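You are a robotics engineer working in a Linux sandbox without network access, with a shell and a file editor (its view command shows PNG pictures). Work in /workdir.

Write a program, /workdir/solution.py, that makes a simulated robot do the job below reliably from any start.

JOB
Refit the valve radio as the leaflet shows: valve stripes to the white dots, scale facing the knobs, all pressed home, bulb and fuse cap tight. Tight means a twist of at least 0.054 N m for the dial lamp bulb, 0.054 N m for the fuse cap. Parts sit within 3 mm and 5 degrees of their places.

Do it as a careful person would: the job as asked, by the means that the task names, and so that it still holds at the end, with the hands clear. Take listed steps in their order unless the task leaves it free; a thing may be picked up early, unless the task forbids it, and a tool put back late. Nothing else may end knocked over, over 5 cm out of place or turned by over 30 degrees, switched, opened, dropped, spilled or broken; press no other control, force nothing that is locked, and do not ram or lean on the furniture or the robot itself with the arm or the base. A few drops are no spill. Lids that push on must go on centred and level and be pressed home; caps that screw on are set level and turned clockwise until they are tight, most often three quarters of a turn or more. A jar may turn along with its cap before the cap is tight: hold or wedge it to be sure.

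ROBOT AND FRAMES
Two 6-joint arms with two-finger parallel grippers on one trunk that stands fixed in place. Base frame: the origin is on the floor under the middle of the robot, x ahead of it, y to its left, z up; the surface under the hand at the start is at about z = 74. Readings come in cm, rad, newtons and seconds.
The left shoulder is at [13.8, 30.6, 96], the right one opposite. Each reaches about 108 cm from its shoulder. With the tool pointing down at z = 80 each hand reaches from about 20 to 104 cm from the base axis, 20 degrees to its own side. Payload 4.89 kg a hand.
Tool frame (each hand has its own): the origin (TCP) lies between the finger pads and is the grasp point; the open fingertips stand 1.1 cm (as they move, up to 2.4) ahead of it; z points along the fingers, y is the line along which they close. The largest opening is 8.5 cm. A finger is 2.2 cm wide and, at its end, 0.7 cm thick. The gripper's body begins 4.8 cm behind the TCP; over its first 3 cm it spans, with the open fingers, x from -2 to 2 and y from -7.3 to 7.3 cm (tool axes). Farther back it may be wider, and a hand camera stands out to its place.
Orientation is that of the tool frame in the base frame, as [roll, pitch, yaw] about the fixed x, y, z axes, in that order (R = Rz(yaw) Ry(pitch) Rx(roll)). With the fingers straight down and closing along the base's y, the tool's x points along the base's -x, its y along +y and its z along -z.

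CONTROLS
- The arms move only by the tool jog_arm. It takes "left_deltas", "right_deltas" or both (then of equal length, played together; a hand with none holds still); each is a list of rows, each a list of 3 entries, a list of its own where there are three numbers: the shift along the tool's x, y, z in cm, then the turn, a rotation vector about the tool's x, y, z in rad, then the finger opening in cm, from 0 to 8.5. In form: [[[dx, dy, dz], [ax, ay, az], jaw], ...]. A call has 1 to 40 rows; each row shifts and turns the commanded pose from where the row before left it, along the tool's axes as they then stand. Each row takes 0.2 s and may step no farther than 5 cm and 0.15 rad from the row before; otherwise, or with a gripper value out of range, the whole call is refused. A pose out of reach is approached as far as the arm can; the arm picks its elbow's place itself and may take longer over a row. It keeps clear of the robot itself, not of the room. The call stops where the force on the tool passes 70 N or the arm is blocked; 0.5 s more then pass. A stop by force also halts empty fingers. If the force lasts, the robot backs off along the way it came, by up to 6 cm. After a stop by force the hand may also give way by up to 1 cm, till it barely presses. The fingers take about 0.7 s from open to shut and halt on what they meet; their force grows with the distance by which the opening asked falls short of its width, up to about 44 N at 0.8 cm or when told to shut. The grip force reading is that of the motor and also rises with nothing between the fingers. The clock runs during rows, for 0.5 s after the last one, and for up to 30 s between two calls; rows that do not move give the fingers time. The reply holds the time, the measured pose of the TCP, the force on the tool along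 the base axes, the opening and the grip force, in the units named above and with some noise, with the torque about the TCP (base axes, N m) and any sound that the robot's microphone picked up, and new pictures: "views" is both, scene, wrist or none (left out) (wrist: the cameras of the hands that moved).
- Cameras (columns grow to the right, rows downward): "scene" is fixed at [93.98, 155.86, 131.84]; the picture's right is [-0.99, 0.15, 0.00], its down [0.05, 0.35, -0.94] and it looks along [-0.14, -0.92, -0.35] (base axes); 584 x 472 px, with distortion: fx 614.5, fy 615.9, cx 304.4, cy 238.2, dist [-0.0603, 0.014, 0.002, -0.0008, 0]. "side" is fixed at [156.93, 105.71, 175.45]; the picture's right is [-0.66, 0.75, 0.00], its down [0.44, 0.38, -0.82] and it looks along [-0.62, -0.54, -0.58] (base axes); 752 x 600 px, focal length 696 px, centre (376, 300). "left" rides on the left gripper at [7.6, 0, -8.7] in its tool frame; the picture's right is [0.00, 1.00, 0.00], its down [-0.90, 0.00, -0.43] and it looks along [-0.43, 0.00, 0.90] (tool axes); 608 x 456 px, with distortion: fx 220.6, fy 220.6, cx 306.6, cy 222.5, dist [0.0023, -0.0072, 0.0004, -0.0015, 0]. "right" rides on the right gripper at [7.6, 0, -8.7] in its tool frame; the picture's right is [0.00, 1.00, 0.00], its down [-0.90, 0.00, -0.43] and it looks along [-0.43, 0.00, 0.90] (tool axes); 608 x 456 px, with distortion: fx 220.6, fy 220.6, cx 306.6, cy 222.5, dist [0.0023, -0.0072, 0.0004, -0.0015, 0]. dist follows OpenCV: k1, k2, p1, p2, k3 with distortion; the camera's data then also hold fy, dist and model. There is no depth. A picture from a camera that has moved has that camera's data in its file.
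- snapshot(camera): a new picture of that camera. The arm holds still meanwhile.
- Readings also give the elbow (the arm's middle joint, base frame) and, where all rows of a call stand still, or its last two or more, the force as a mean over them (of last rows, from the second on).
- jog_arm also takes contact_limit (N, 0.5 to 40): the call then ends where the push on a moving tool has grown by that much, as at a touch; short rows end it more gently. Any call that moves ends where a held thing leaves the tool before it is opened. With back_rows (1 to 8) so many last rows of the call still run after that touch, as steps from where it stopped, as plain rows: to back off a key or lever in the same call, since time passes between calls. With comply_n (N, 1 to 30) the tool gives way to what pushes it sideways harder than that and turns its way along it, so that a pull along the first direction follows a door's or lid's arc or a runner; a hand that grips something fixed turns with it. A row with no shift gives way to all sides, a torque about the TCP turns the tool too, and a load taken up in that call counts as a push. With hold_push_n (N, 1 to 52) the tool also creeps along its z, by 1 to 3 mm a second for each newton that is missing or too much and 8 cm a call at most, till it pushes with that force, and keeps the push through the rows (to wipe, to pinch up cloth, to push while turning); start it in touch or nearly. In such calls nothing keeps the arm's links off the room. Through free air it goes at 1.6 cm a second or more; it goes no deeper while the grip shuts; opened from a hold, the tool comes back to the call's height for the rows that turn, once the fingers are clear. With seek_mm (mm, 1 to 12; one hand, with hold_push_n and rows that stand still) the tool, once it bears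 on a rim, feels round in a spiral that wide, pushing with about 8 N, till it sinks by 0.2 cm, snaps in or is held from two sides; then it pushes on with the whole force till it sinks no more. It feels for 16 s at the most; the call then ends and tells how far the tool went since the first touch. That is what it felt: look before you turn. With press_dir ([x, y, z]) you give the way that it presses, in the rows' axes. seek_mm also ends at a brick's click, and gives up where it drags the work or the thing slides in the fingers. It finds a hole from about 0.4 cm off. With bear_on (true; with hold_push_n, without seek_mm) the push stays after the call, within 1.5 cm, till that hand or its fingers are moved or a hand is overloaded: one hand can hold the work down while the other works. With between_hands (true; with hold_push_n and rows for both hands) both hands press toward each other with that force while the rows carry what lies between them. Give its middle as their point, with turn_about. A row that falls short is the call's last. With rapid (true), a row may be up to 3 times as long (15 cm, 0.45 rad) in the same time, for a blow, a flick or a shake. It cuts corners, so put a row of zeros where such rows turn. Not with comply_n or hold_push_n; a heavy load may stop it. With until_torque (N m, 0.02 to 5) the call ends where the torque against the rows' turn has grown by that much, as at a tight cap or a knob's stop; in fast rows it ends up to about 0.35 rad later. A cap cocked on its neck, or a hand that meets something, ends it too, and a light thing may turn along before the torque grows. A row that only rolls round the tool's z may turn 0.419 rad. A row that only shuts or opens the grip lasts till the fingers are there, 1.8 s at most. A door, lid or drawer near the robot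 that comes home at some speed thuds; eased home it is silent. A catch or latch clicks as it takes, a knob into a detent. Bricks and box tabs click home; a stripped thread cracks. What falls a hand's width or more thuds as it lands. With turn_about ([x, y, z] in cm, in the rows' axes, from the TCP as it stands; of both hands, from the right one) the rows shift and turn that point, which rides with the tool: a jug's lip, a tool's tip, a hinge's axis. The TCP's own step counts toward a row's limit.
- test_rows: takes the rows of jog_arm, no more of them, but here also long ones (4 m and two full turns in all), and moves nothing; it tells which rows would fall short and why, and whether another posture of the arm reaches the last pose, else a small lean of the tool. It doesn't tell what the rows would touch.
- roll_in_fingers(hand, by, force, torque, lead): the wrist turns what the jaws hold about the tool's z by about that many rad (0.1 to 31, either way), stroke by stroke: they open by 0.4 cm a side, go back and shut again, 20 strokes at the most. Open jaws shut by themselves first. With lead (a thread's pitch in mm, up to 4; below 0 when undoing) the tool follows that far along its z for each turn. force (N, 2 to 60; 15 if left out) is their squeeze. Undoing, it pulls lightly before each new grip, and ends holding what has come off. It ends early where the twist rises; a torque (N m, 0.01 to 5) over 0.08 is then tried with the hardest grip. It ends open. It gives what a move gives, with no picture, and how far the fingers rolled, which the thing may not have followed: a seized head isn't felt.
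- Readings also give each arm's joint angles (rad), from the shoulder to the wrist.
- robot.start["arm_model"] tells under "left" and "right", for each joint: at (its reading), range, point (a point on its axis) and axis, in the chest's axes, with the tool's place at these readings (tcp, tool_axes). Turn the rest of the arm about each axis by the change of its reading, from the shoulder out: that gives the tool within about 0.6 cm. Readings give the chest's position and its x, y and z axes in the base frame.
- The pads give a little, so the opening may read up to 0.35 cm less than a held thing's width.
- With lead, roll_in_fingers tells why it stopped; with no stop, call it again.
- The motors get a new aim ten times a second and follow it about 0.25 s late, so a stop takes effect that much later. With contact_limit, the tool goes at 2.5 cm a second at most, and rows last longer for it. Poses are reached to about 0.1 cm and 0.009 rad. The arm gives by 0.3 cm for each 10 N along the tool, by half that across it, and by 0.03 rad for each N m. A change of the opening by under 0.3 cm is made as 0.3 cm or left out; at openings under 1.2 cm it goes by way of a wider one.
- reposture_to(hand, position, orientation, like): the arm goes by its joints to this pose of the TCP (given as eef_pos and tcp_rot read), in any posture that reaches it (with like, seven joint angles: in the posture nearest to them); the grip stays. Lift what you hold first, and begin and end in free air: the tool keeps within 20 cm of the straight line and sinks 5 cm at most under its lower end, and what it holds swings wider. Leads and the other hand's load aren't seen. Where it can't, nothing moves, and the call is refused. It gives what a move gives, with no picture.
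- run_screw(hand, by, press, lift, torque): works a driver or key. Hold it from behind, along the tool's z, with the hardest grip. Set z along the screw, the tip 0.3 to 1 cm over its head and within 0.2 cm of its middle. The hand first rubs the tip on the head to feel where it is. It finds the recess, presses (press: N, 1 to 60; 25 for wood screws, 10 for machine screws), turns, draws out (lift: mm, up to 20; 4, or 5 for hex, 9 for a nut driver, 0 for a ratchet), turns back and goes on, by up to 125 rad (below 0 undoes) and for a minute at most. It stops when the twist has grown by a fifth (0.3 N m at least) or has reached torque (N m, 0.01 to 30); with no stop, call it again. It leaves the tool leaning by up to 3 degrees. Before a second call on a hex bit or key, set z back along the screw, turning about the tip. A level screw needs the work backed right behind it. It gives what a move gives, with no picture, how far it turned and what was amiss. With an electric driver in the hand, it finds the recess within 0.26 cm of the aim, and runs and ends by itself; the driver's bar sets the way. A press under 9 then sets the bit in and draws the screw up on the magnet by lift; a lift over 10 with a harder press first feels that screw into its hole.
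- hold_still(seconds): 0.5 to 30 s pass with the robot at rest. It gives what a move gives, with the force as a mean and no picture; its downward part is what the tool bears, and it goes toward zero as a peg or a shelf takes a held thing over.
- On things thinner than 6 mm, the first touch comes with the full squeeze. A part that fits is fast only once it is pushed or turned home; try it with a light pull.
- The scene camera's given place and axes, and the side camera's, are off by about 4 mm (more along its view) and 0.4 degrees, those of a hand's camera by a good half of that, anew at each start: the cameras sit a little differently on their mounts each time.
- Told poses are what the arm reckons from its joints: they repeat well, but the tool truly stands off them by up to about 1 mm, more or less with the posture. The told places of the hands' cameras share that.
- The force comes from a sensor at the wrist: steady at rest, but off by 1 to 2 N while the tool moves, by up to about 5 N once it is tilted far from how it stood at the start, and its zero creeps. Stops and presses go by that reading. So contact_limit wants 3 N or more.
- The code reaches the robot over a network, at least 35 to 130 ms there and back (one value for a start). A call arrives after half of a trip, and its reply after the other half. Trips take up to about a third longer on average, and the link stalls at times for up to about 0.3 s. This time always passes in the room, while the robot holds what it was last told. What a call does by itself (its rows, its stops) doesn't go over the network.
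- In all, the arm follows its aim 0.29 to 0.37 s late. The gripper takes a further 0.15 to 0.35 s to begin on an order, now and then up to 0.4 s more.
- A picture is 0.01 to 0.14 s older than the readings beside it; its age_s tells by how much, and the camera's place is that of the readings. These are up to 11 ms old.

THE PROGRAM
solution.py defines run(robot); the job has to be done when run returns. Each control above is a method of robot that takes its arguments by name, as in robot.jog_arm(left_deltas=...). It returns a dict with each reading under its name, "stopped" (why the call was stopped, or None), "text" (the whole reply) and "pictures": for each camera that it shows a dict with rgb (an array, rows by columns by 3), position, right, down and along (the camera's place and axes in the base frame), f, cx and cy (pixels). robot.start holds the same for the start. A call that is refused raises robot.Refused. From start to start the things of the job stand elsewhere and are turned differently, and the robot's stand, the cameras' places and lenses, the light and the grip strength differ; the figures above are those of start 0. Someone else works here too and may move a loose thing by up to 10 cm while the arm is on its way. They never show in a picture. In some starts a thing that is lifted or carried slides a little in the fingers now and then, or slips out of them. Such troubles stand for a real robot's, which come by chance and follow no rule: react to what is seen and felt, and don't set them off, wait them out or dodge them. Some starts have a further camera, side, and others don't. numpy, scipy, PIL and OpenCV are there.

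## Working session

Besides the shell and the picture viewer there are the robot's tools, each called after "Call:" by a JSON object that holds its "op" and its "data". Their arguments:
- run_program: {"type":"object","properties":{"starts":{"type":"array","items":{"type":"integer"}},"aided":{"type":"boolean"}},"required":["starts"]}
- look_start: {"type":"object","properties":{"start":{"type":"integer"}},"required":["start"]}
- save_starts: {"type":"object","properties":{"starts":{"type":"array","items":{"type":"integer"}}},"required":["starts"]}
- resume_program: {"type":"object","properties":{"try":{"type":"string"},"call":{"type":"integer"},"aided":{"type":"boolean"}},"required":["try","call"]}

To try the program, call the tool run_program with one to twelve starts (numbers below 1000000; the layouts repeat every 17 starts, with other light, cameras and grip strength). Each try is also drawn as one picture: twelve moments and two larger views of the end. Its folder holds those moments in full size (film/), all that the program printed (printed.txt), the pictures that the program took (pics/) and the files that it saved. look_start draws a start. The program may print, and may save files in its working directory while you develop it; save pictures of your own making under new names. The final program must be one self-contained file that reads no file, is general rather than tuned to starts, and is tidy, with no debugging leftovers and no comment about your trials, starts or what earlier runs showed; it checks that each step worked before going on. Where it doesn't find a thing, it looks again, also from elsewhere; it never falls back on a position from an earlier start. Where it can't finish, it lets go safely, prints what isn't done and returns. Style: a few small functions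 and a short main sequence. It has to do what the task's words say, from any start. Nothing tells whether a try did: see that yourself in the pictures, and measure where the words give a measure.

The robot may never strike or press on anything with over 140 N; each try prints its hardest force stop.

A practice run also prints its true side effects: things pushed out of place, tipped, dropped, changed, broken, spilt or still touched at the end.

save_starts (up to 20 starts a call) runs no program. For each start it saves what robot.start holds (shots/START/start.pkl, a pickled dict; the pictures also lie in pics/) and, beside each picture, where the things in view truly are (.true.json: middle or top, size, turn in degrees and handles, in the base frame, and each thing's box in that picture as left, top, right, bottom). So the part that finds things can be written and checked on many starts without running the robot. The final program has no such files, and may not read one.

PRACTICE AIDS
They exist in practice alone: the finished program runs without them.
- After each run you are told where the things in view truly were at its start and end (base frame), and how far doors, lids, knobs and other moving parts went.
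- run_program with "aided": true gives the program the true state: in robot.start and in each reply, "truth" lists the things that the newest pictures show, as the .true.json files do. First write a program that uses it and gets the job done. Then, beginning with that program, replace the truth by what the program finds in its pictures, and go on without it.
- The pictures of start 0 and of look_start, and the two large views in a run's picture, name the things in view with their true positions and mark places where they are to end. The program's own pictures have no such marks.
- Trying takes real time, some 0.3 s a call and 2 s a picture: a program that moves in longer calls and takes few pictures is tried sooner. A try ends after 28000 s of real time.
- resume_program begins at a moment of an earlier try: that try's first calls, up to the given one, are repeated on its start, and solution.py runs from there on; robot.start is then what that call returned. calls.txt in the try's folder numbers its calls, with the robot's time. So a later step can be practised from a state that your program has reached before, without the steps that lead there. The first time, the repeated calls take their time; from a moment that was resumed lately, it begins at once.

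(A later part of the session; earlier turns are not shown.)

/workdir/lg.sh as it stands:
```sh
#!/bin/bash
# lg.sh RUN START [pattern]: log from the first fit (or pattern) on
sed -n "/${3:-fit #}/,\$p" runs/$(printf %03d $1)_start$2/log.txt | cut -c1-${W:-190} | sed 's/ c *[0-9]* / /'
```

Call:
{"op": "run_program", "data": {"starts": [35,36,37,38,42,43,45,46,47,48,49,34], "aided": true}}

```text
start 35: the program ran to its end; ended at 4487 s after 3115 calls; force stops 0; side effects: none; picture: runs/029_start35/film.png
truly, at the start (base frame, cm): radio chassis middle [73.4, 28.5, 78.8], turned -135.0 degrees; mains fuse middle [47.1, 11.7, 76.4], turned -151.0 degrees; tuning scale middle [44.2, 4.4, 81.2], turned 119.0 degrees; rectifier valve middle [108.3, 49.3, 75.5], turned 77.0 degrees; output valve middle [74.0, 51.8, 75.5], turned -99.0 degrees; detector valve middle [74.3, 62.4, 77.6], turned 167.0 degrees; amplifier valve middle [101.1, 38.0, 75.4], turned -45.0 degrees; mixer valve middle [104.4, 45.6, 77.6], turned -106.0 degrees; square coil can middle [102.1, 58.7, 75.5], turned 131.0 degrees; square coil can middle [57.2, 33.0, 75.5], turned -163.0 degrees; smoothing capacitor middle [70.7, 58.4, 75.5], turned -106.0 degrees; voltage plug middle [67.5, 48.6, 75.0], turned 126.0 degrees; telescopic aerial middle [102.7, 51.1, 80.1], turned -45.0 degrees; round screening can middle [59.7, -0.1, 79.5], turned -151.0 degrees; round screening can middle [54.3, -3.1, 79.5], turned -151.0 degrees; control knob middle [56.6, 5.0, 77.1], turned -151.0 degrees
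truly, at the end (base frame, cm): radio chassis middle [73.4, 28.5, 78.8], turned -135.0 degrees; tuning scale middle [78.3, 19.3, 83.6], turned -135.0 degrees; rectifier valve middle [81.7, 38.6, 81.9], turned -44.0 degrees; output valve middle [77.1, 34.0, 81.6], turned -44.0 degrees; detector valve middle [72.5, 29.4, 81.0], turned -44.0 degrees; amplifier valve middle [67.9, 24.8, 81.0], turned -45.0 degrees; mixer valve middle [63.3, 20.2, 81.0], turned -44.0 degrees; square coil can middle [70.7, 18.5, 80.8], turned 45.0 degrees; square coil can middle [75.3, 23.1, 80.8], turned 135.0 degrees; smoothing capacitor middle [80.4, 28.2, 80.9], turned 135.0 degrees; voltage plug middle [73.0, 39.5, 79.1], turned 135.0 degrees; telescopic aerial middle [85.6, 31.0, 79.4], turned 90.0 degrees; round screening can middle [67.9, 24.8, 82.0], turned -124.0 degrees; round screening can middle [63.3, 20.2, 82.0], turned -150.0 degrees; control knob middle [63.0, 29.7, 79.9], turned -120.0 degrees; control knob middle [58.4, 25.1, 79.9], turned -120.0 degrees
aerial: it does not sit home
aerial: it does not show clearly
aerial: it does not show clearly
coil can: it did not go in
capacitor: the fingers met something on their way down
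capacitor: it did not go in
output: it did not go in
rectifier: it did not go in
rectifier: it did not go in
screening can: it did not go in
failed ['aerial']
calls 3115 time 4486.9 cpu 229

start 36: the program ran to its end; ended at 2219 s after 1326 calls; force stops 0; side effects: none; picture: runs/029_start36/film.png
truly, at the start (base frame, cm): radio chassis middle [73.4, 28.5, 78.8], turned -135.0 degrees; mains fuse middle [40.5, 15.7, 76.4], turned -140.0 degrees; tuning scale middle [38.9, 7.9, 81.2], turned 130.0 degrees; rectifier valve middle [98.3, 46.7, 79.6], turned -45.0 degrees; output valve middle [68.8, 56.1, 75.5], turned -23.0 degrees; detector valve middle [72.5, 50.3, 75.4], turned 98.0 degrees; amplifier valve middle [88.8, 71.7, 75.4], turned -156.0 degrees; mixer valve middle [95.2, 36.7, 75.4], turned 144.0 degrees; square coil can middle [92.1, 61.7, 78.5], turned -45.0 degrees; square coil can middle [77.9, 67.6, 75.5], turned 109.0 degrees; smoothing capacitor middle [108.1, 46.1, 75.5], turned -3.0 degrees; voltage plug middle [69.7, 44.3, 75.0], turned -61.0 degrees; telescopic aerial middle [102.7, 51.1, 80.1], turned -45.0 degrees; round screening can middle [55.0, 6.3, 79.5], turned -140.0 degrees; round screening can middle [50.2, 2.3, 79.5], turned -140.0 degrees; control knob middle [51.0, 10.8, 77.1], turned -140.0 degrees
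truly, at the end (base frame, cm): radio chassis middle [73.3, 28.5, 78.8], turned -135.0 degrees; tuning scale middle [78.2, 19.3, 83.6], turned -135.0 degrees; rectifier valve middle [81.6, 38.5, 81.9], turned -46.0 degrees; output valve middle [77.1, 33.9, 81.6], turned -44.0 degrees; detector valve middle [72.4, 29.4, 81.0], turned -46.0 degrees; amplifier valve middle [67.8, 24.8, 81.0], turned -46.0 degrees; mixer valve middle [63.3, 20.2, 81.0], turned -44.0 degrees; square coil can middle [75.2, 23.0, 80.8], turned -135.0 degrees; square coil can middle [70.6, 18.5, 80.8], turned 135.0 degrees; smoothing capacitor middle [80.4, 28.2, 80.9], turned 135.0 degrees; voltage plug middle [73.0, 39.5, 79.1], turned 135.0 degrees; telescopic aerial middle [90.6, 32.4, 82.4], turned -102.0 degrees; round screening can middle [63.3, 20.2, 82.0], turned -150.0 degrees; round screening can middle [67.9, 24.8, 82.0], turned -105.0 degrees; control knob middle [62.9, 29.7, 79.9], turned -121.0 degrees; control knob middle [58.3, 25.1, 79.9], turned -120.0 degrees
amplifier: the fingers met something on their way down
failed []
calls 1326 time 2218.7 cpu 94

start 37: the program ran to its end; ended at 2071 s after 1679 calls; force stops 0; side effects: wireless scale is still touched; picture: runs/029_start37/film.png
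truly, at the start (base frame, cm): radio chassis middle [76.9, 32.0, 78.8], turned -135.0 degrees; mains fuse middle [48.7, 20.8, 76.4], turned -139.0 degrees; tuning scale middle [47.3, 13.0, 81.2], turned 131.0 degrees; rectifier valve middle [100.8, 38.8, 75.5], turned 158.0 degrees; output valve middle [76.8, 54.6, 75.5], turned 45.0 degrees; detector valve middle [82.8, 73.2, 75.4], turned 100.0 degrees; amplifier valve middle [65.4, 54.9, 75.4], turned 56.0 degrees; mixer valve middle [69.1, 46.2, 75.4], turned 26.0 degrees; square coil can middle [96.1, 66.3, 78.5], turned -46.0 degrees; square coil can middle [107.2, 47.2, 75.5], turned 46.0 degrees; smoothing capacitor middle [70.0, 57.6, 75.5], turned 14.0 degrees; voltage plug middle [78.3, 67.4, 75.0], turned 25.0 degrees; telescopic aerial middle [106.5, 55.5, 80.1], turned -46.0 degrees; round screening can middle [63.4, 11.7, 79.5], turned -139.0 degrees; round screening can middle [58.7, 7.6, 79.5], turned -139.0 degrees; control knob middle [59.3, 16.1, 77.1], turned -139.0 degrees
truly, at the end (base frame, cm): radio chassis middle [76.9, 32.0, 78.8], turned -135.0 degrees; mains fuse middle [48.7, 20.8, 76.4], turned -139.0 degrees; tuning scale middle [47.2, 13.0, 95.1], turned 131.0 degrees; rectifier valve middle [100.8, 38.8, 75.5], turned 158.0 degrees; output valve middle [76.8, 54.6, 75.5], turned 45.0 degrees; detector valve middle [82.8, 73.2, 75.4], turned 100.0 degrees; amplifier valve middle [65.4, 54.9, 75.4], turned 56.0 degrees; mixer valve middle [69.1, 46.2, 75.4], turned 26.0 degrees; square coil can middle [96.1, 66.3, 78.5], turned -46.0 degrees; square coil can middle [107.2, 47.2, 75.5], turned 46.0 degrees; smoothing capacitor middle [70.0, 57.6, 75.5], turned 14.0 degrees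; voltage plug middle [78.3, 67.4, 75.0], turned 25.0 degrees; telescopic aerial middle [94.2, 35.9, 82.4], turned -105.0 degrees; round screening can middle [63.4, 11.7, 79.5], turned -139.0 degrees; round screening can middle [52.6, 3.5, 79.5], turned -151.0 degrees; control knob middle [59.4, 16.1, 77.1], turned -139.0 degrees
scale: it did not go in
scale: it did not go in
scale: it did not go in
coil can: it did not go in
coil can: it did not go in
coil can: it did not go in
coil can: it did not go in
capacitor: it did not go in
capacitor: it did not go in
bulb: it did not go in
bulb: it did not go in
detector: it did not go in
detector: it did not go in
output: it did not go in
output: it did not go in
rectifier: it did not go in
rectifier: it did not go in
mixer: it did not go in
mixer: it did not go in
amplifier: it did not go in
amplifier: it did not go in
screening can: it did not go in
screening can: it did not go in
screening can: it did not go in
screening can: it did not go in
fuse: it did not go in
fuse: it did not go in
plug: it did not go in
plug: it did not go in
fuse cap: it did not go in
fuse cap: it did not go in
knob: it did not go in
knob: it did not go in
knob: it did not go in
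knob: it did not go in
knob: it did not go in
knob: it did not go in
failed ['scale', 'coil can', 'coil can', 'capacitor', 'bulb', 'detector', 'output', 'rectifier', 'mixer', 'amplifier', 'screening can', 'screening can', 'fuse', 'plug', 'fuse cap', 'knob', 'knob', 'knob']
calls 1679 time 2071.3 cpu 63

start 38: the program ran to its end; ended at 3346 s after 1941 calls; force stops 0; side effects: none; picture: runs/029_start38/film.png
truly, at the start (base frame, cm): radio chassis middle [73.7, 29.3, 78.8], turned 38.0 degrees; mains fuse middle [42.6, 14.9, 76.4], turned -131.0 degrees; tuning scale middle [42.4, 6.9, 81.2], turned 139.0 degrees; rectifier valve middle [104.3, 42.8, 75.5], turned -165.0 degrees; output valve middle [90.3, 70.5, 75.5], turned 136.0 degrees; detector valve middle [88.5, 47.5, 78.7], turned -45.0 degrees; amplifier valve middle [69.1, 56.8, 75.4], turned 104.0 degrees; mixer valve middle [107.3, 48.1, 75.4], turned 117.0 degrees; square coil can middle [97.4, 37.8, 75.5], turned -129.0 degrees; square coil can middle [62.4, 47.4, 75.5], turned 12.0 degrees; smoothing capacitor middle [72.9, 46.1, 75.6], turned 103.0 degrees; voltage plug middle [74.3, 63.8, 75.4], turned 21.0 degrees; telescopic aerial middle [102.7, 51.1, 80.1], turned -45.0 degrees; round screening can middle [58.5, 8.1, 79.5], turned -131.0 degrees; round screening can middle [54.5, 3.4, 79.5], turned -131.0 degrees; control knob middle [53.8, 11.9, 77.1], turned -131.0 degrees
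truly, at the end (base frame, cm): radio chassis middle [73.7, 29.4, 78.8], turned 38.0 degrees; mains fuse middle [40.4, 9.8, 76.5], turned -148.0 degrees; tuning scale middle [70.0, 39.0, 83.6], turned 38.0 degrees; rectifier valve middle [64.2, 20.4, 81.9], turned 127.0 degrees; output valve middle [88.5, 73.9, 75.5], turned 45.0 degrees; detector valve middle [74.5, 28.4, 81.0], turned 127.0 degrees; amplifier valve middle [79.6, 32.4, 81.0], turned 127.0 degrees; mixer valve middle [84.7, 36.4, 81.0], turned 127.0 degrees; square coil can middle [72.5, 34.9, 80.8], turned -52.0 degrees; square coil can middle [77.6, 38.9, 80.9], turned -52.0 degrees; smoothing capacitor middle [66.8, 30.5, 80.9], turned 128.0 degrees; voltage plug middle [72.7, 18.4, 79.1], turned 128.0 degrees; telescopic aerial middle [56.1, 27.6, 82.4], turned -97.0 degrees; round screening can middle [84.7, 36.4, 82.0], turned -127.0 degrees; round screening can middle [79.6, 32.4, 82.0], turned -97.0 degrees; control knob middle [83.9, 26.8, 79.9], turned -112.0 degrees
capacitor: it does not sit home
output: the fingers met something on their way down
output: the fingers met something on their way down
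output: the fingers met something on their way down
fuse: it did not go in
fuse: the fingers did not close on it
fuse: it is no longer where it was
failed ['output', 'fuse']
calls 1941 time 3346.1 cpu 179

start 42: the program ran to its end; ended at 3277 s after 2256 calls; force stops 0; side effects: none; picture: runs/029_start42/film.png
truly, at the start (base frame, cm): radio chassis middle [73.4, 28.5, 78.8], turned -135.0 degrees; mains fuse middle [45.3, 11.6, 76.4], turned -149.0 degrees; tuning scale middle [42.6, 4.1, 81.2], turned 121.0 degrees; rectifier valve middle [74.6, 64.1, 75.5], turned -138.0 degrees; output valve middle [67.7, 47.7, 75.5], turned 72.0 degrees; detector valve middle [88.5, 47.5, 78.7], turned -45.0 degrees; amplifier valve middle [108.2, 44.8, 75.4], turned 63.0 degrees; mixer valve middle [102.3, 58.0, 75.4], turned 49.0 degrees; square coil can middle [73.0, 53.7, 75.5], turned -170.0 degrees; square coil can middle [97.4, 32.2, 75.5], turned 55.0 degrees; smoothing capacitor middle [101.4, 36.6, 75.5], turned -18.0 degrees; voltage plug middle [66.1, 53.0, 75.0], turned 109.0 degrees; telescopic aerial middle [102.7, 51.1, 80.1], turned -45.0 degrees; round screening can middle [58.3, 0.2, 79.5], turned -149.0 degrees; round screening can middle [53.0, -3.0, 79.5], turned -149.0 degrees; control knob middle [55.1, 5.3, 77.1], turned -149.0 degrees
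truly, at the end (base frame, cm): radio chassis middle [73.4, 28.5, 78.8], turned -135.0 degrees; tuning scale middle [78.3, 19.2, 83.6], turned -135.0 degrees; rectifier valve middle [81.7, 38.6, 81.9], turned -44.0 degrees; output valve middle [77.1, 33.9, 81.6], turned -44.0 degrees; detector valve middle [72.5, 29.3, 81.0], turned -44.0 degrees; amplifier valve middle [67.9, 24.7, 81.0], turned -44.0 degrees; mixer valve middle [102.3, 58.0, 75.4], turned 49.0 degrees; square coil can middle [70.7, 18.4, 80.8], turned 135.0 degrees; square coil can middle [75.3, 23.1, 80.8], turned 45.0 degrees; smoothing capacitor middle [83.2, 52.8, 78.6], turned 170.0 degrees; voltage plug middle [72.9, 39.4, 79.1], turned 135.0 degrees; telescopic aerial middle [90.7, 32.4, 82.4], turned -105.0 degrees; round screening can middle [63.3, 20.1, 82.0], turned -150.0 degrees; round screening can middle [67.9, 24.7, 82.0], turned -120.0 degrees; control knob middle [62.9, 29.7, 79.9], turned -121.0 degrees; control knob middle [58.4, 25.1, 79.9], turned -120.0 degrees
coil can: it does not show clearly
capacitor: it did not go in
capacitor: it did not go in
capacitor: it did not go in
mixer: the fingers can't get at it
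mixer: the fingers can't get at it
mixer: the fingers can't get at it
failed ['capacitor', 'mixer']
calls 2256 time 3277.3 cpu 146

start 43: the program ran to its end; ended at 2587 s after 1602 calls; force stops 0; side effects: none; picture: runs/029_start43/film.png
truly, at the start (base frame, cm): radio chassis middle [69.9, -32.9, 78.8], turned 94.0 degrees; mains fuse middle [40.8, -24.5, 76.4], turned -176.0 degrees; tuning scale middle [35.0, -30.0, 81.2], turned 94.0 degrees; rectifier valve middle [102.5, -41.5, 79.6], turned -90.0 degrees; output valve middle [110.6, -48.4, 75.5], turned -25.0 degrees; detector valve middle [85.5, -41.4, 75.4], turned -122.0 degrees; amplifier valve middle [102.8, -34.3, 78.7], turned 57.0 degrees; mixer valve middle [102.0, -53.7, 75.4], turned 101.0 degrees; square coil can middle [91.5, -12.3, 75.5], turned -35.0 degrees; square coil can middle [87.7, -49.6, 75.5], turned -106.0 degrees; smoothing capacitor middle [91.1, -42.8, 75.5], turned -117.0 degrees; voltage plug middle [89.5, -23.9, 75.0], turned 22.0 degrees; telescopic aerial middle [108.8, -41.5, 80.1], turned -90.0 degrees; round screening can middle [47.2, -40.6, 79.5], turned -176.0 degrees; round screening can middle [41.0, -41.1, 79.5], turned -176.0 degrees; control knob middle [46.5, -34.6, 77.1], turned -176.0 degrees
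truly, at the end (base frame, cm): radio chassis middle [69.9, -32.9, 78.8], turned 94.0 degrees; tuning scale middle [59.8, -30.7, 83.6], turned 94.0 degrees; rectifier valve middle [72.1, -45.8, 81.9], turned -175.0 degrees; output valve middle [71.7, -39.3, 81.6], turned -175.0 degrees; detector valve middle [56.9, -56.2, 75.4], turned -94.0 degrees; amplifier valve middle [70.7, -26.4, 81.0], turned -177.0 degrees; mixer valve middle [70.2, -19.9, 81.0], turned -177.0 degrees; square coil can middle [91.5, -12.3, 75.5], turned -35.0 degrees; square coil can middle [64.2, -24.3, 80.8], turned 4.0 degrees; smoothing capacitor middle [65.2, -38.1, 80.9], turned 4.0 degrees; voltage plug middle [78.5, -39.8, 79.1], turned 4.0 degrees; telescopic aerial middle [61.6, -48.6, 82.4], turned -101.0 degrees; round screening can middle [70.7, -26.3, 82.0], turned 154.0 degrees; round screening can middle [70.2, -19.9, 82.0], turned -131.0 degrees; control knob middle [77.7, -25.8, 79.9], turned -161.0 degrees; control knob middle [77.2, -19.4, 79.9], turned -161.0 degrees
coil can: the fingers met something on their way down
coil can: the fingers met something on their way down
coil can: the fingers met something on their way down
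detector: the fingers did not close on it
detector: the fingers did not close on it
detector: the fingers did not close on it
rectifier: it did not go in
failed ['coil can', 'detector']
calls 1602 time 2587.4 cpu 147

start 45: the program ran to its end; ended at 3313 s after 2133 calls; force stops 0; side effects: none; picture: runs/029_start45/film.png
truly, at the start (base frame, cm): radio chassis middle [70.5, 24.3, 78.8], turned -58.0 degrees; mains fuse middle [46.8, 11.5, 76.4], turned -132.0 degrees; tuning scale middle [46.4, 3.6, 81.2], turned 138.0 degrees; rectifier valve middle [111.0, 42.5, 75.5], turned -166.0 degrees; output valve middle [87.5, 37.0, 75.5], turned 22.0 degrees; detector valve middle [93.6, 33.7, 75.4], turned -98.0 degrees; amplifier valve middle [92.5, 68.4, 75.4], turned 43.0 degrees; mixer valve middle [103.8, 35.4, 75.4], turned 109.0 degrees; square coil can middle [104.8, 56.0, 75.5], turned 132.0 degrees; square coil can middle [97.1, 27.6, 75.5], turned 176.0 degrees; smoothing capacitor middle [83.6, 40.5, 75.5], turned 157.0 degrees; voltage plug middle [72.6, 50.3, 75.0], turned 117.0 degrees; telescopic aerial middle [106.3, 47.6, 80.1], turned -45.0 degrees; round screening can middle [62.6, 4.4, 79.5], turned -132.0 degrees; round screening can middle [58.5, -0.2, 79.5], turned -132.0 degrees; control knob middle [58.0, 8.3, 77.1], turned -132.0 degrees
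truly, at the end (base frame, cm): radio chassis middle [70.5, 24.2, 78.8], turned -58.0 degrees; mains fuse middle [46.0, 12.4, 76.5], turned -136.0 degrees; tuning scale middle [80.5, 27.0, 83.6], turned -58.0 degrees; rectifier valve middle [62.4, 34.5, 81.9], turned 33.0 degrees; output valve middle [65.9, 29.1, 81.6], turned 31.0 degrees; detector valve middle [69.4, 23.6, 81.0], turned 33.0 degrees; amplifier valve middle [92.4, 70.3, 75.4], turned 47.0 degrees; mixer valve middle [76.4, 12.6, 81.0], turned 32.0 degrees; square coil can middle [79.6, 19.4, 80.8], turned -148.0 degrees; square coil can middle [76.1, 24.9, 80.8], turned -148.0 degrees; smoothing capacitor middle [72.3, 31.0, 80.9], turned 32.0 degrees; voltage plug middle [58.9, 25.9, 79.6], turned -129.0 degrees; telescopic aerial middle [70.4, 42.0, 82.4], turned -12.0 degrees; round screening can middle [72.9, 18.1, 82.0], turned -116.0 degrees; round screening can middle [76.4, 12.6, 82.0], turned -147.0 degrees; control knob middle [67.0, 14.3, 79.9], turned -117.0 degrees
capacitor: it did not go in
amplifier: the fingers met something on their way down
amplifier: the fingers can't get at it
amplifier: the fingers can't get at it
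fuse: it did not go in
fuse: it did not go in
fuse: it is no longer where it was
plug: it does not sit home
failed ['amplifier', 'fuse']
calls 2133 time 3313.1 cpu 176

start 46: the program ran to its end; ended at 2433 s after 1453 calls; force stops 0; side effects: none; picture: runs/029_start46/film.png
truly, at the start (base frame, cm): radio chassis middle [73.4, 28.5, 78.8], turned -135.0 degrees; mains fuse middle [41.6, 16.6, 76.4], turned -132.0 degrees; tuning scale middle [41.2, 8.7, 81.2], turned 138.0 degrees; rectifier valve middle [102.2, 40.1, 75.5], turned -172.0 degrees; output valve middle [107.4, 53.1, 75.5], turned -45.0 degrees; detector valve middle [82.9, 52.8, 78.7], turned 164.0 degrees; amplifier valve middle [97.2, 34.7, 75.4], turned 26.0 degrees; mixer valve middle [72.3, 57.0, 75.4], turned -141.0 degrees; square coil can middle [73.3, 49.0, 75.5], turned 46.0 degrees; square coil can middle [76.7, 66.0, 75.5], turned -137.0 degrees; smoothing capacitor middle [87.7, 57.3, 78.6], turned -45.0 degrees; voltage plug middle [92.3, 61.6, 76.8], turned -72.0 degrees; telescopic aerial middle [102.7, 51.1, 80.1], turned -45.0 degrees; round screening can middle [57.4, 9.6, 79.5], turned -132.0 degrees; round screening can middle [53.2, 4.9, 79.5], turned -132.0 degrees; control knob middle [52.7, 13.4, 77.1], turned -132.0 degrees
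truly, at the end (base frame, cm): radio chassis middle [73.4, 28.5, 78.8], turned -135.0 degrees; mains fuse middle [80.2, 45.4, 78.9], turned -59.0 degrees; tuning scale middle [78.2, 19.2, 83.6], turned -135.0 degrees; rectifier valve middle [81.7, 38.5, 81.9], turned -44.0 degrees; output valve middle [77.1, 33.9, 81.6], turned -44.0 degrees; detector valve middle [72.5, 29.4, 81.0], turned -44.0 degrees; amplifier valve middle [67.9, 24.8, 81.0], turned -44.0 degrees; mixer valve middle [63.3, 20.2, 81.0], turned -44.0 degrees; square coil can middle [70.6, 18.5, 80.8], turned 135.0 degrees; square coil can middle [75.2, 23.1, 80.8], turned 135.0 degrees; smoothing capacitor middle [80.4, 28.2, 80.9], turned 135.0 degrees; voltage plug middle [73.0, 39.4, 79.1], turned 135.0 degrees; telescopic aerial middle [90.7, 32.4, 82.4], turned -105.0 degrees; round screening can middle [67.9, 24.8, 82.0], turned -105.0 degrees; round screening can middle [63.3, 20.2, 82.0], turned -150.0 degrees; control knob middle [58.3, 25.1, 79.9], turned -120.0 degrees
fuse: it did not go in
fuse: it did not go in
failed []
calls 1453 time 2432.5 cpu 121

start 47: the program ran to its end; ended at 2565 s after 1613 calls; force stops 0; side effects: none; picture: runs/029_start47/film.png
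truly, at the start (base frame, cm): radio chassis middle [73.4, 28.5, 78.8], turned -135.0 degrees; tuning scale middle [47.7, -1.2, 81.2], turned 143.0 degrees; rectifier valve middle [98.3, 46.7, 79.6], turned -45.0 degrees; output valve middle [78.0, 66.8, 75.5], turned 35.0 degrees; detector valve middle [106.5, 47.3, 75.4], turned -57.0 degrees; amplifier valve middle [101.8, 39.2, 75.4], turned -70.0 degrees; mixer valve middle [111.8, 48.8, 75.4], turned -44.0 degrees; square coil can middle [101.9, 59.6, 75.5], turned -40.0 degrees; square coil can middle [72.1, 57.0, 75.5], turned -45.0 degrees; smoothing capacitor middle [67.0, 46.3, 75.5], turned 30.0 degrees; voltage plug middle [70.0, 52.8, 75.0], turned 160.0 degrees; telescopic aerial middle [102.7, 51.1, 80.1], turned -45.0 degrees; round screening can middle [63.7, 0.9, 79.5], turned -127.0 degrees; round screening can middle [60.0, -4.1, 79.5], turned -127.0 degrees; control knob middle [58.8, 4.4, 77.1], turned -127.0 degrees; control knob middle [55.5, 0.0, 77.1], turned -127.0 degrees
truly, at the end (base frame, cm): radio chassis middle [73.4, 28.5, 78.8], turned -135.0 degrees; mains fuse middle [46.4, 7.3, 76.5], turned -113.0 degrees; tuning scale middle [78.2, 19.3, 83.6], turned -135.0 degrees; rectifier valve middle [81.6, 38.6, 81.9], turned -45.0 degrees; output valve middle [77.1, 34.0, 81.6], turned -44.0 degrees; detector valve middle [83.4, 52.7, 78.7], turned 9.0 degrees; amplifier valve middle [67.9, 24.8, 81.0], turned -44.0 degrees; mixer valve middle [113.5, 48.2, 75.4], turned -22.0 degrees; square coil can middle [75.2, 23.0, 80.8], turned 135.0 degrees; square coil can middle [70.6, 18.5, 80.8], turned 135.0 degrees; smoothing capacitor middle [80.4, 28.2, 80.9], turned 135.0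 degrees; voltage plug middle [72.9, 39.4, 79.1], turned 135.0 degrees; telescopic aerial middle [90.6, 32.4, 82.4], turned -90.0 degrees; round screening can middle [67.9, 24.8, 82.0], turned -105.0 degrees; round screening can middle [63.3, 20.2, 82.0], turned -149.0 degrees; control knob middle [62.9, 29.7, 79.9], turned -105.0 degrees
detector: the fingers can't get at it
detector: the fingers can't get at it
detector: the fingers can't get at it
mixer: the fingers can't get at it
mixer: the fingers can't get at it
mixer: the fingers can't get at it
fuse: it did not go in
fuse: the fingers did not close on it
fuse: it is no longer where it was
plug: it did not go in
failed ['detector', 'mixer', 'fuse']
calls 1613 time 2564.5 cpu 127

start 48: the program ran to its end; ended at 4078 s after 2747 calls; force stops 0; side effects: none; picture: runs/029_start48/film.png
truly, at the start (base frame, cm): radio chassis middle [73.4, 28.5, 78.8], turned -135.0 degrees; mains fuse middle [40.4, 15.7, 76.4], turned -135.0 degrees; tuning scale middle [39.6, 7.7, 81.2], turned 135.0 degrees; rectifier valve middle [100.6, 39.8, 75.5], turned 33.0 degrees; output valve middle [102.0, 58.0, 75.5], turned 136.0 degrees; detector valve middle [74.2, 54.3, 75.4], turned -174.0 degrees; amplifier valve middle [81.5, 48.5, 75.4], turned 54.0 degrees; mixer valve middle [106.5, 45.7, 75.4], turned 111.0 degrees; square coil can middle [66.1, 52.4, 75.5], turned -64.0 degrees; square coil can middle [72.0, 47.1, 75.5], turned -134.0 degrees; smoothing capacitor middle [63.6, 46.6, 75.5], turned 84.0 degrees; voltage plug middle [96.0, 31.5, 75.0], turned 179.0 degrees; telescopic aerial middle [102.7, 51.1, 80.1], turned -45.0 degrees; round screening can middle [55.7, 7.8,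 79.5], turned -135.0 degrees; round screening can middle [51.4, 3.3, 79.5], turned -135.0 degrees; control knob middle [51.3, 11.8, 77.1], turned -135.0 degrees
truly, at the end (base frame, cm): radio chassis middle [73.3, 28.5, 78.8], turned -135.0 degrees; mains fuse middle [80.2, 44.5, 78.9], turned -96.0 degrees; tuning scale middle [78.3, 19.3, 83.6], turned -135.0 degrees; rectifier valve middle [81.7, 38.5, 81.9], turned -45.0 degrees; output valve middle [67.5, 51.8, 75.4], turned 106.0 degrees; detector valve middle [72.5, 29.3, 81.0], turned -45.0 degrees; amplifier valve middle [67.8, 24.8, 81.0], turned -46.0 degrees; mixer valve middle [63.3, 20.2, 81.0], turned -46.0 degrees; square coil can middle [75.2, 23.1, 80.9], turned 135.0 degrees; square coil can middle [70.6, 18.5, 80.8], turned 135.0 degrees; smoothing capacitor middle [80.4, 28.2, 80.9], turned 135.0 degrees; voltage plug middle [73.0, 39.5, 79.1], turned 135.0 degrees; telescopic aerial middle [90.6, 32.4, 82.4], turned -102.0 degrees; round screening can middle [63.3, 20.2, 82.0], turned -150.0 degrees; round screening can middle [67.9, 24.8, 82.0], turned -105.0 degrees; control knob middle [62.9, 29.7, 79.9], turned -125.0 degrees
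coil can: it does not sit home
detector: it slipped out of the fingers
output: it did not go in
output: it did not go in
output: it did not go in
amplifier: it does not show clearly
amplifier: it does not show clearly
fuse cap: it did not get tight
fuse cap: it did not get tight
fuse cap: it does not show clearly
failed ['output', 'fuse cap']
calls 2747 time 4078.3 cpu 277

start 49: the program ran to its end; ended at 2602 s after 1718 calls; force stops 0; side effects: wireless screen is still touched; picture: runs/029_start49/film.png
truly, at the start (base frame, cm): radio chassis middle [76.9, 24.9, 78.8], turned -135.0 degrees; mains fuse middle [50.1, 12.9, 76.4], turned -138.0 degrees; tuning scale middle [48.9, 5.0, 81.2], turned 132.0 degrees; rectifier valve middle [105.0, 26.5, 75.5], turned 155.0 degrees; output valve middle [70.8, 41.4, 75.5], turned -174.0 degrees; detector valve middle [73.9, 47.5, 75.4], turned -143.0 degrees; amplifier valve middle [95.1, 38.8, 78.7], turned -46.0 degrees; mixer valve middle [94.3, 48.6, 78.7], turned -46.0 degrees; square coil can middle [96.0, 62.9, 75.5], turned 126.0 degrees; square coil can middle [72.4, 56.8, 75.5], turned -7.0 degrees; smoothing capacitor middle [111.3, 40.5, 75.5], turned 41.0 degrees; voltage plug middle [63.9, 33.3, 75.0], turned 173.0 degrees; telescopic aerial middle [104.1, 47.6, 80.1], turned -46.0 degrees; round screening can middle [65.0, 4.1, 79.5], turned -138.0 degrees; round screening can middle [60.4, 0.0, 79.5], turned -138.0 degrees; control knob middle [60.9, 8.4, 77.1], turned -138.0 degrees
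truly, at the end (base frame, cm): radio chassis middle [76.9, 24.9, 78.8], turned -135.0 degrees; mains fuse middle [50.1, 12.9, 76.4], turned -138.0 degrees; tuning scale middle [81.8, 15.7, 83.6], turned -135.0 degrees; rectifier valve middle [85.2, 35.0, 81.9], turned -46.0 degrees; output valve middle [80.6, 30.4, 81.6], turned -44.0 degrees; detector valve middle [76.0, 25.8, 81.0], turned -45.0 degrees; amplifier valve middle [71.4, 21.2, 81.0], turned -45.0 degrees; mixer valve middle [66.8, 16.6, 81.0], turned -45.0 degrees; square coil can middle [78.8, 19.5, 80.9], turned 135.0 degrees; square coil can middle [74.2, 14.9, 80.8], turned 135.0 degrees; smoothing capacitor middle [83.9, 24.7, 80.9], turned 135.0 degrees; voltage plug middle [63.9, 33.3, 75.0], turned 173.0 degrees; telescopic aerial middle [100.1, 24.5, 74.8], turned 65.0 degrees; round screening can middle [64.9, 4.0, 99.9], turned -107.0 degrees; round screening can middle [60.4, 0.0, 79.5], turned -138.0 degrees; control knob middle [60.9, 8.4, 77.1], turned -138.0 degrees
aerial: it does not sit home
aerial: it does not show clearly
aerial: it does not show clearly
detector: it is no longer where it was
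screening can: it did not go in
screening can: it did not go in
screening can: it did not go in
screening can: it did not go in
screening can: it did not go in
fuse: it did not go in
fuse: it did not go in
plug: it did not go in
plug: it did not go in
fuse cap: it did not go in
fuse cap: it did not go in
knob: it did not go in
knob: it did not go in
knob: it did not go in
knob: it did not go in
knob: it did not go in
knob: it did not go in
failed ['aerial', 'screening can', 'screening can', 'fuse', 'plug', 'fuse cap', 'knob', 'knob', 'knob']
calls 1718 time 2601.6 cpu 203

start 34: the program ran to its end; ended at 3630 s after 2355 calls; force stops 0; side effects: none; picture: runs/029_start34/film.png
truly, at the start (base frame, cm): radio chassis middle [76.9, 24.9, 78.8], turned -135.0 degrees; mains fuse middle [48.6, 8.9, 76.4], turned -129.0 degrees; tuning scale middle [48.6, 1.0, 81.2], turned 141.0 degrees; rectifier valve middle [106.0, 39.9, 75.5], turned -136.0 degrees; output valve middle [71.3, 51.6, 75.5], turned 35.0 degrees; detector valve middle [61.1, 39.4, 75.4], turned 161.0 degrees; amplifier valve middle [109.9, 31.8, 75.4], turned 77.0 degrees; mixer valve middle [83.6, 45.5, 75.4], turned -130.0 degrees; square coil can middle [104.2, 56.1, 75.5], turned 137.0 degrees; square coil can middle [73.5, 57.3, 75.5], turned 85.0 degrees; smoothing capacitor middle [95.5, 65.3, 75.5], turned 46.0 degrees; voltage plug middle [83.8, 65.4, 75.0], turned -153.0 degrees; telescopic aerial middle [106.3, 47.6, 80.1], turned -45.0 degrees; round screening can middle [64.7, 2.6, 79.5], turned -129.0 degrees; round screening can middle [60.8, -2.2, 79.5], turned -129.0 degrees; control knob middle [59.9, 6.2, 77.1], turned -129.0 degrees
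truly, at the end (base frame, cm): radio chassis middle [76.9, 24.9, 78.8], turned -135.0 degrees; tuning scale middle [81.8, 15.7, 83.6], turned -135.0 degrees; rectifier valve middle [85.2, 35.0, 81.9], turned -44.0 degrees; output valve middle [80.6, 30.4, 81.6], turned -46.0 degrees; detector valve middle [76.0, 25.8, 81.0], turned -44.0 degrees; amplifier valve middle [71.4, 21.2, 81.0], turned -45.0 degrees; mixer valve middle [66.7, 16.6, 81.0], turned -45.0 degrees; square coil can middle [74.1, 14.9, 80.8], turned 135.0 degrees; square coil can middle [78.7, 19.5, 80.8], turned 135.0 degrees; smoothing capacitor middle [83.9, 24.7, 80.9], turned 135.0 degrees; voltage plug middle [76.5, 35.9, 79.1], turned 135.0 degrees; telescopic aerial middle [94.2, 28.8, 82.4], turned -80.0 degrees; round screening can middle [71.4, 21.2, 82.0], turned -104.0 degrees; round screening can middle [66.8, 16.6, 82.0], turned -150.0 degrees; control knob middle [66.4, 26.2, 79.9], turned -105.0 degrees; control knob middle [61.8, 21.6, 79.9], turned -105.0 degrees
capacitor: it did not go in
capacitor: it did not go in
fuse cap: it did not go in
failed []
calls 2355 time 3629.9 cpu 151
```

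```bash
cd /workdir; for s in 35 49 36; do echo == $s; ./lg.sh 29 $s | sed '/fit #1 /,$d' | head -24; done
```

```text
== 35
  53   78s fit #0 aerial
  53   78s   inspect aerial
  57  113s     Bench.find_parts -> aerial (102.73 51.22 75.10 up yaw-135 tilt0.0) r0.76 err[0.03 0.12 0.  ] tyaw-45.0 ttilt0
  57  113s   inspect -> (102.73 51.22 75.10 up yaw-135 tilt0.0) roll_known True err[0.03 0.12 0.  ] tyaw-45.0 ttilt0
  57  113s   next_move -> 478 options; tilt30 z8.3 x0.3 w1.00 sl0.7 c0.2 goal(90.66 32.44 77.35 up yaw165 tilt0.0) seat=True
  57  113s   pick tilt30 z8.3 x0.3 w1.00 sl0.7 c0.2 goal(90.66 32.44 77.35 up yaw165 tilt0.0)
  70  137s   pick -> True open 1.0
  71  141s   measure_load 
  72  141s   measure_load -> hold change [-0.38  0.18 -0.5 ] [-0.45 -0.37 -0.  ] deck [-0.02 -0.02  0.  ] err[ 0.37 -0.29 -0.44] tyaw-105.0 ttilt0
  72  141s   set_in ('(90.66 32.48 77.35 up yaw165 tilt0.0)', (1.25, 5.6, 10, 27, 0.8))
  89  164s     ease_down -> height 0.75 lever [-0.33  0.22] at [89.99 33.1  86.88]
  91  168s   press_home 
 104  184s     ease_down -> height -0.92 lever [ 8. -1.] at [90.69 32.49 88.86]
 105  186s     !! press_home it does not sit home
 105  186s   recover 
 107  188s   inspect aerial
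 111  198s     Bench.find_parts -> aerial (75.43 44.59 79.35 ax90 el0) r0.45 err[-10.12  19.19  -0.05] tyaw103.0 ttilt92
 115  209s     Bench.find_parts -> aerial None r0.45 
 115  209s     survey 
 143  249s       Bench.find_parts -> aerial (43.20 37.31 74.75 ax-131 el0) r0.43 err[-45.69   3.15  -4.65] tyaw103.0 ttilt92
                      scale (44.20 4.41 76.20 up yaw119 tilt0.0) r0.76 err[-0.    0.01  0.  ] tyaw119.0 ttilt0
                      coil can (53.96 32.11 75.48 ax17 el0) r0.56 err[-0.02  0.1  -0.02] tyaw-163.0 ttilt90
                      coil can (99.88 61.37 75.48 ax-50 el0) r0.56 err[-0.04  0.09 -0.02] tyaw131.0 ttilt90
                      capacitor (71.69 61.85 75.53 ax-106 el0) r0.73 err[0.02 0.06 0.03] tyaw-106.0 ttilt90
== 49
  53   80s fit #0 aerial
  53   80s   inspect aerial
  57  114s     Bench.find_parts -> aerial (104.12 47.66 75.10 up yaw-136 tilt0.0) r0.84 err[0.02 0.06 0.  ] tyaw-46.0 ttilt0
  57  114s   inspect -> (104.12 47.66 75.10 up yaw-136 tilt0.0) roll_known True err[0.02 0.06 0.  ] tyaw-46.0 ttilt0
  57  114s   next_move -> 395 options; tilt30 z9.1 x0.3 w1.00 sl0.7 c0.2 goal(94.28 28.76 77.35 up yaw180 tilt0.0) seat=True
  57  114s   pick tilt30 z9.1 x0.3 w1.00 sl0.7 c0.2 goal(94.28 28.76 77.35 up yaw180 tilt0.0)
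  70  138s   pick -> True open 1.04
  71  140s   measure_load 
  72  140s   measure_load -> hold change [-0.52  0.28 -0.49] [0.16 0.51 0.  ] deck [-0.09 -0.06  0.  ] err[ 0.43 -0.22 -0.5 ] tyaw-91.0 ttilt0
  72  140s   set_in ('(94.30 28.88 77.35 up yaw180 tilt0.0)', (1.25, 5.6, 10, 27, 0.8))
  95  170s     ease_down -> height 0.25 lever [ 0.07 -0.4 ] at [93.81 29.16 87.17]
  97  174s   press_home 
 109  190s     ease_down -> height -0.87 lever [5. 0.] at [94.31 29.26 88.88]
 110  192s     !! press_home it does not sit home
 110  192s   recover 
 112  194s   inspect aerial
 116  202s     Bench.find_parts -> aerial None r0.84 
 116  202s     survey 
 144  242s       Bench.find_parts -> aerial None r0.84 
                      scale (48.96 4.91 76.20 up yaw132 tilt0.0) r0.72 err[ 0.06 -0.09  0.  ] tyaw132.0 ttilt0
                      coil can (74.38 59.50 75.48 ax-125 el0) r0.63 err[ 0.06 -0.08 -0.02] tyaw-7.0 ttilt90
                      coil can (94.04 65.64 75.48 ax-55 el0) r0.53 err[-0.04 -0.03 -0.02] tyaw126.0 ttilt90
                      capacitor (108.74 38.14 75.53 ax41 el0) r0.88 err[ 0.08 -0.03  0.03] tyaw41.0 ttilt90
                      bulb (51.19 -8.59 74.62 ax96 el0) r0.45 
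== 36
  53   78s fit #0 aerial
  53   78s   inspect aerial
  57  111s     Bench.find_parts -> aerial (102.67 51.11 75.10 up yaw-135 tilt0.0) r0.85 err[-0.03  0.01  0.  ] tyaw-45.0 ttilt0
  57  111s   inspect -> (102.67 51.11 75.10 up yaw-135 tilt0.0) roll_known True err[-0.03  0.01  0.  ] tyaw-45.0 ttilt0
  57  111s   next_move -> 355 options; tilt30 z8.3 x0.3 w1.00 sl0.7 c0.2 goal(90.60 32.34 77.35 up yaw165 tilt0.0) seat=True
  57  111s   pick tilt30 z8.3 x0.3 w1.00 sl0.7 c0.2 goal(90.60 32.34 77.35 up yaw165 tilt0.0)
  70  135s   pick -> True open 1.0
  71  138s   measure_load 
  72  138s   measure_load -> hold change [ 0.05  0.04 -0.37] [ 0.33 -0.29 -0.  ] deck [-0.02 -0.02  0.  ] err[-0.07  0.03  0.02] tyaw-102.0 ttilt0
  72  138s   set_in ('(90.60 32.37 77.35 up yaw165 tilt0.0)', (1.25, 5.6, 10, 27, 0.8))
  86  158s         heard: snap
  87  159s     ease_down -> height 0.01 lever [-0.98 -0.98] at [90.35 32.66 86.01]
```

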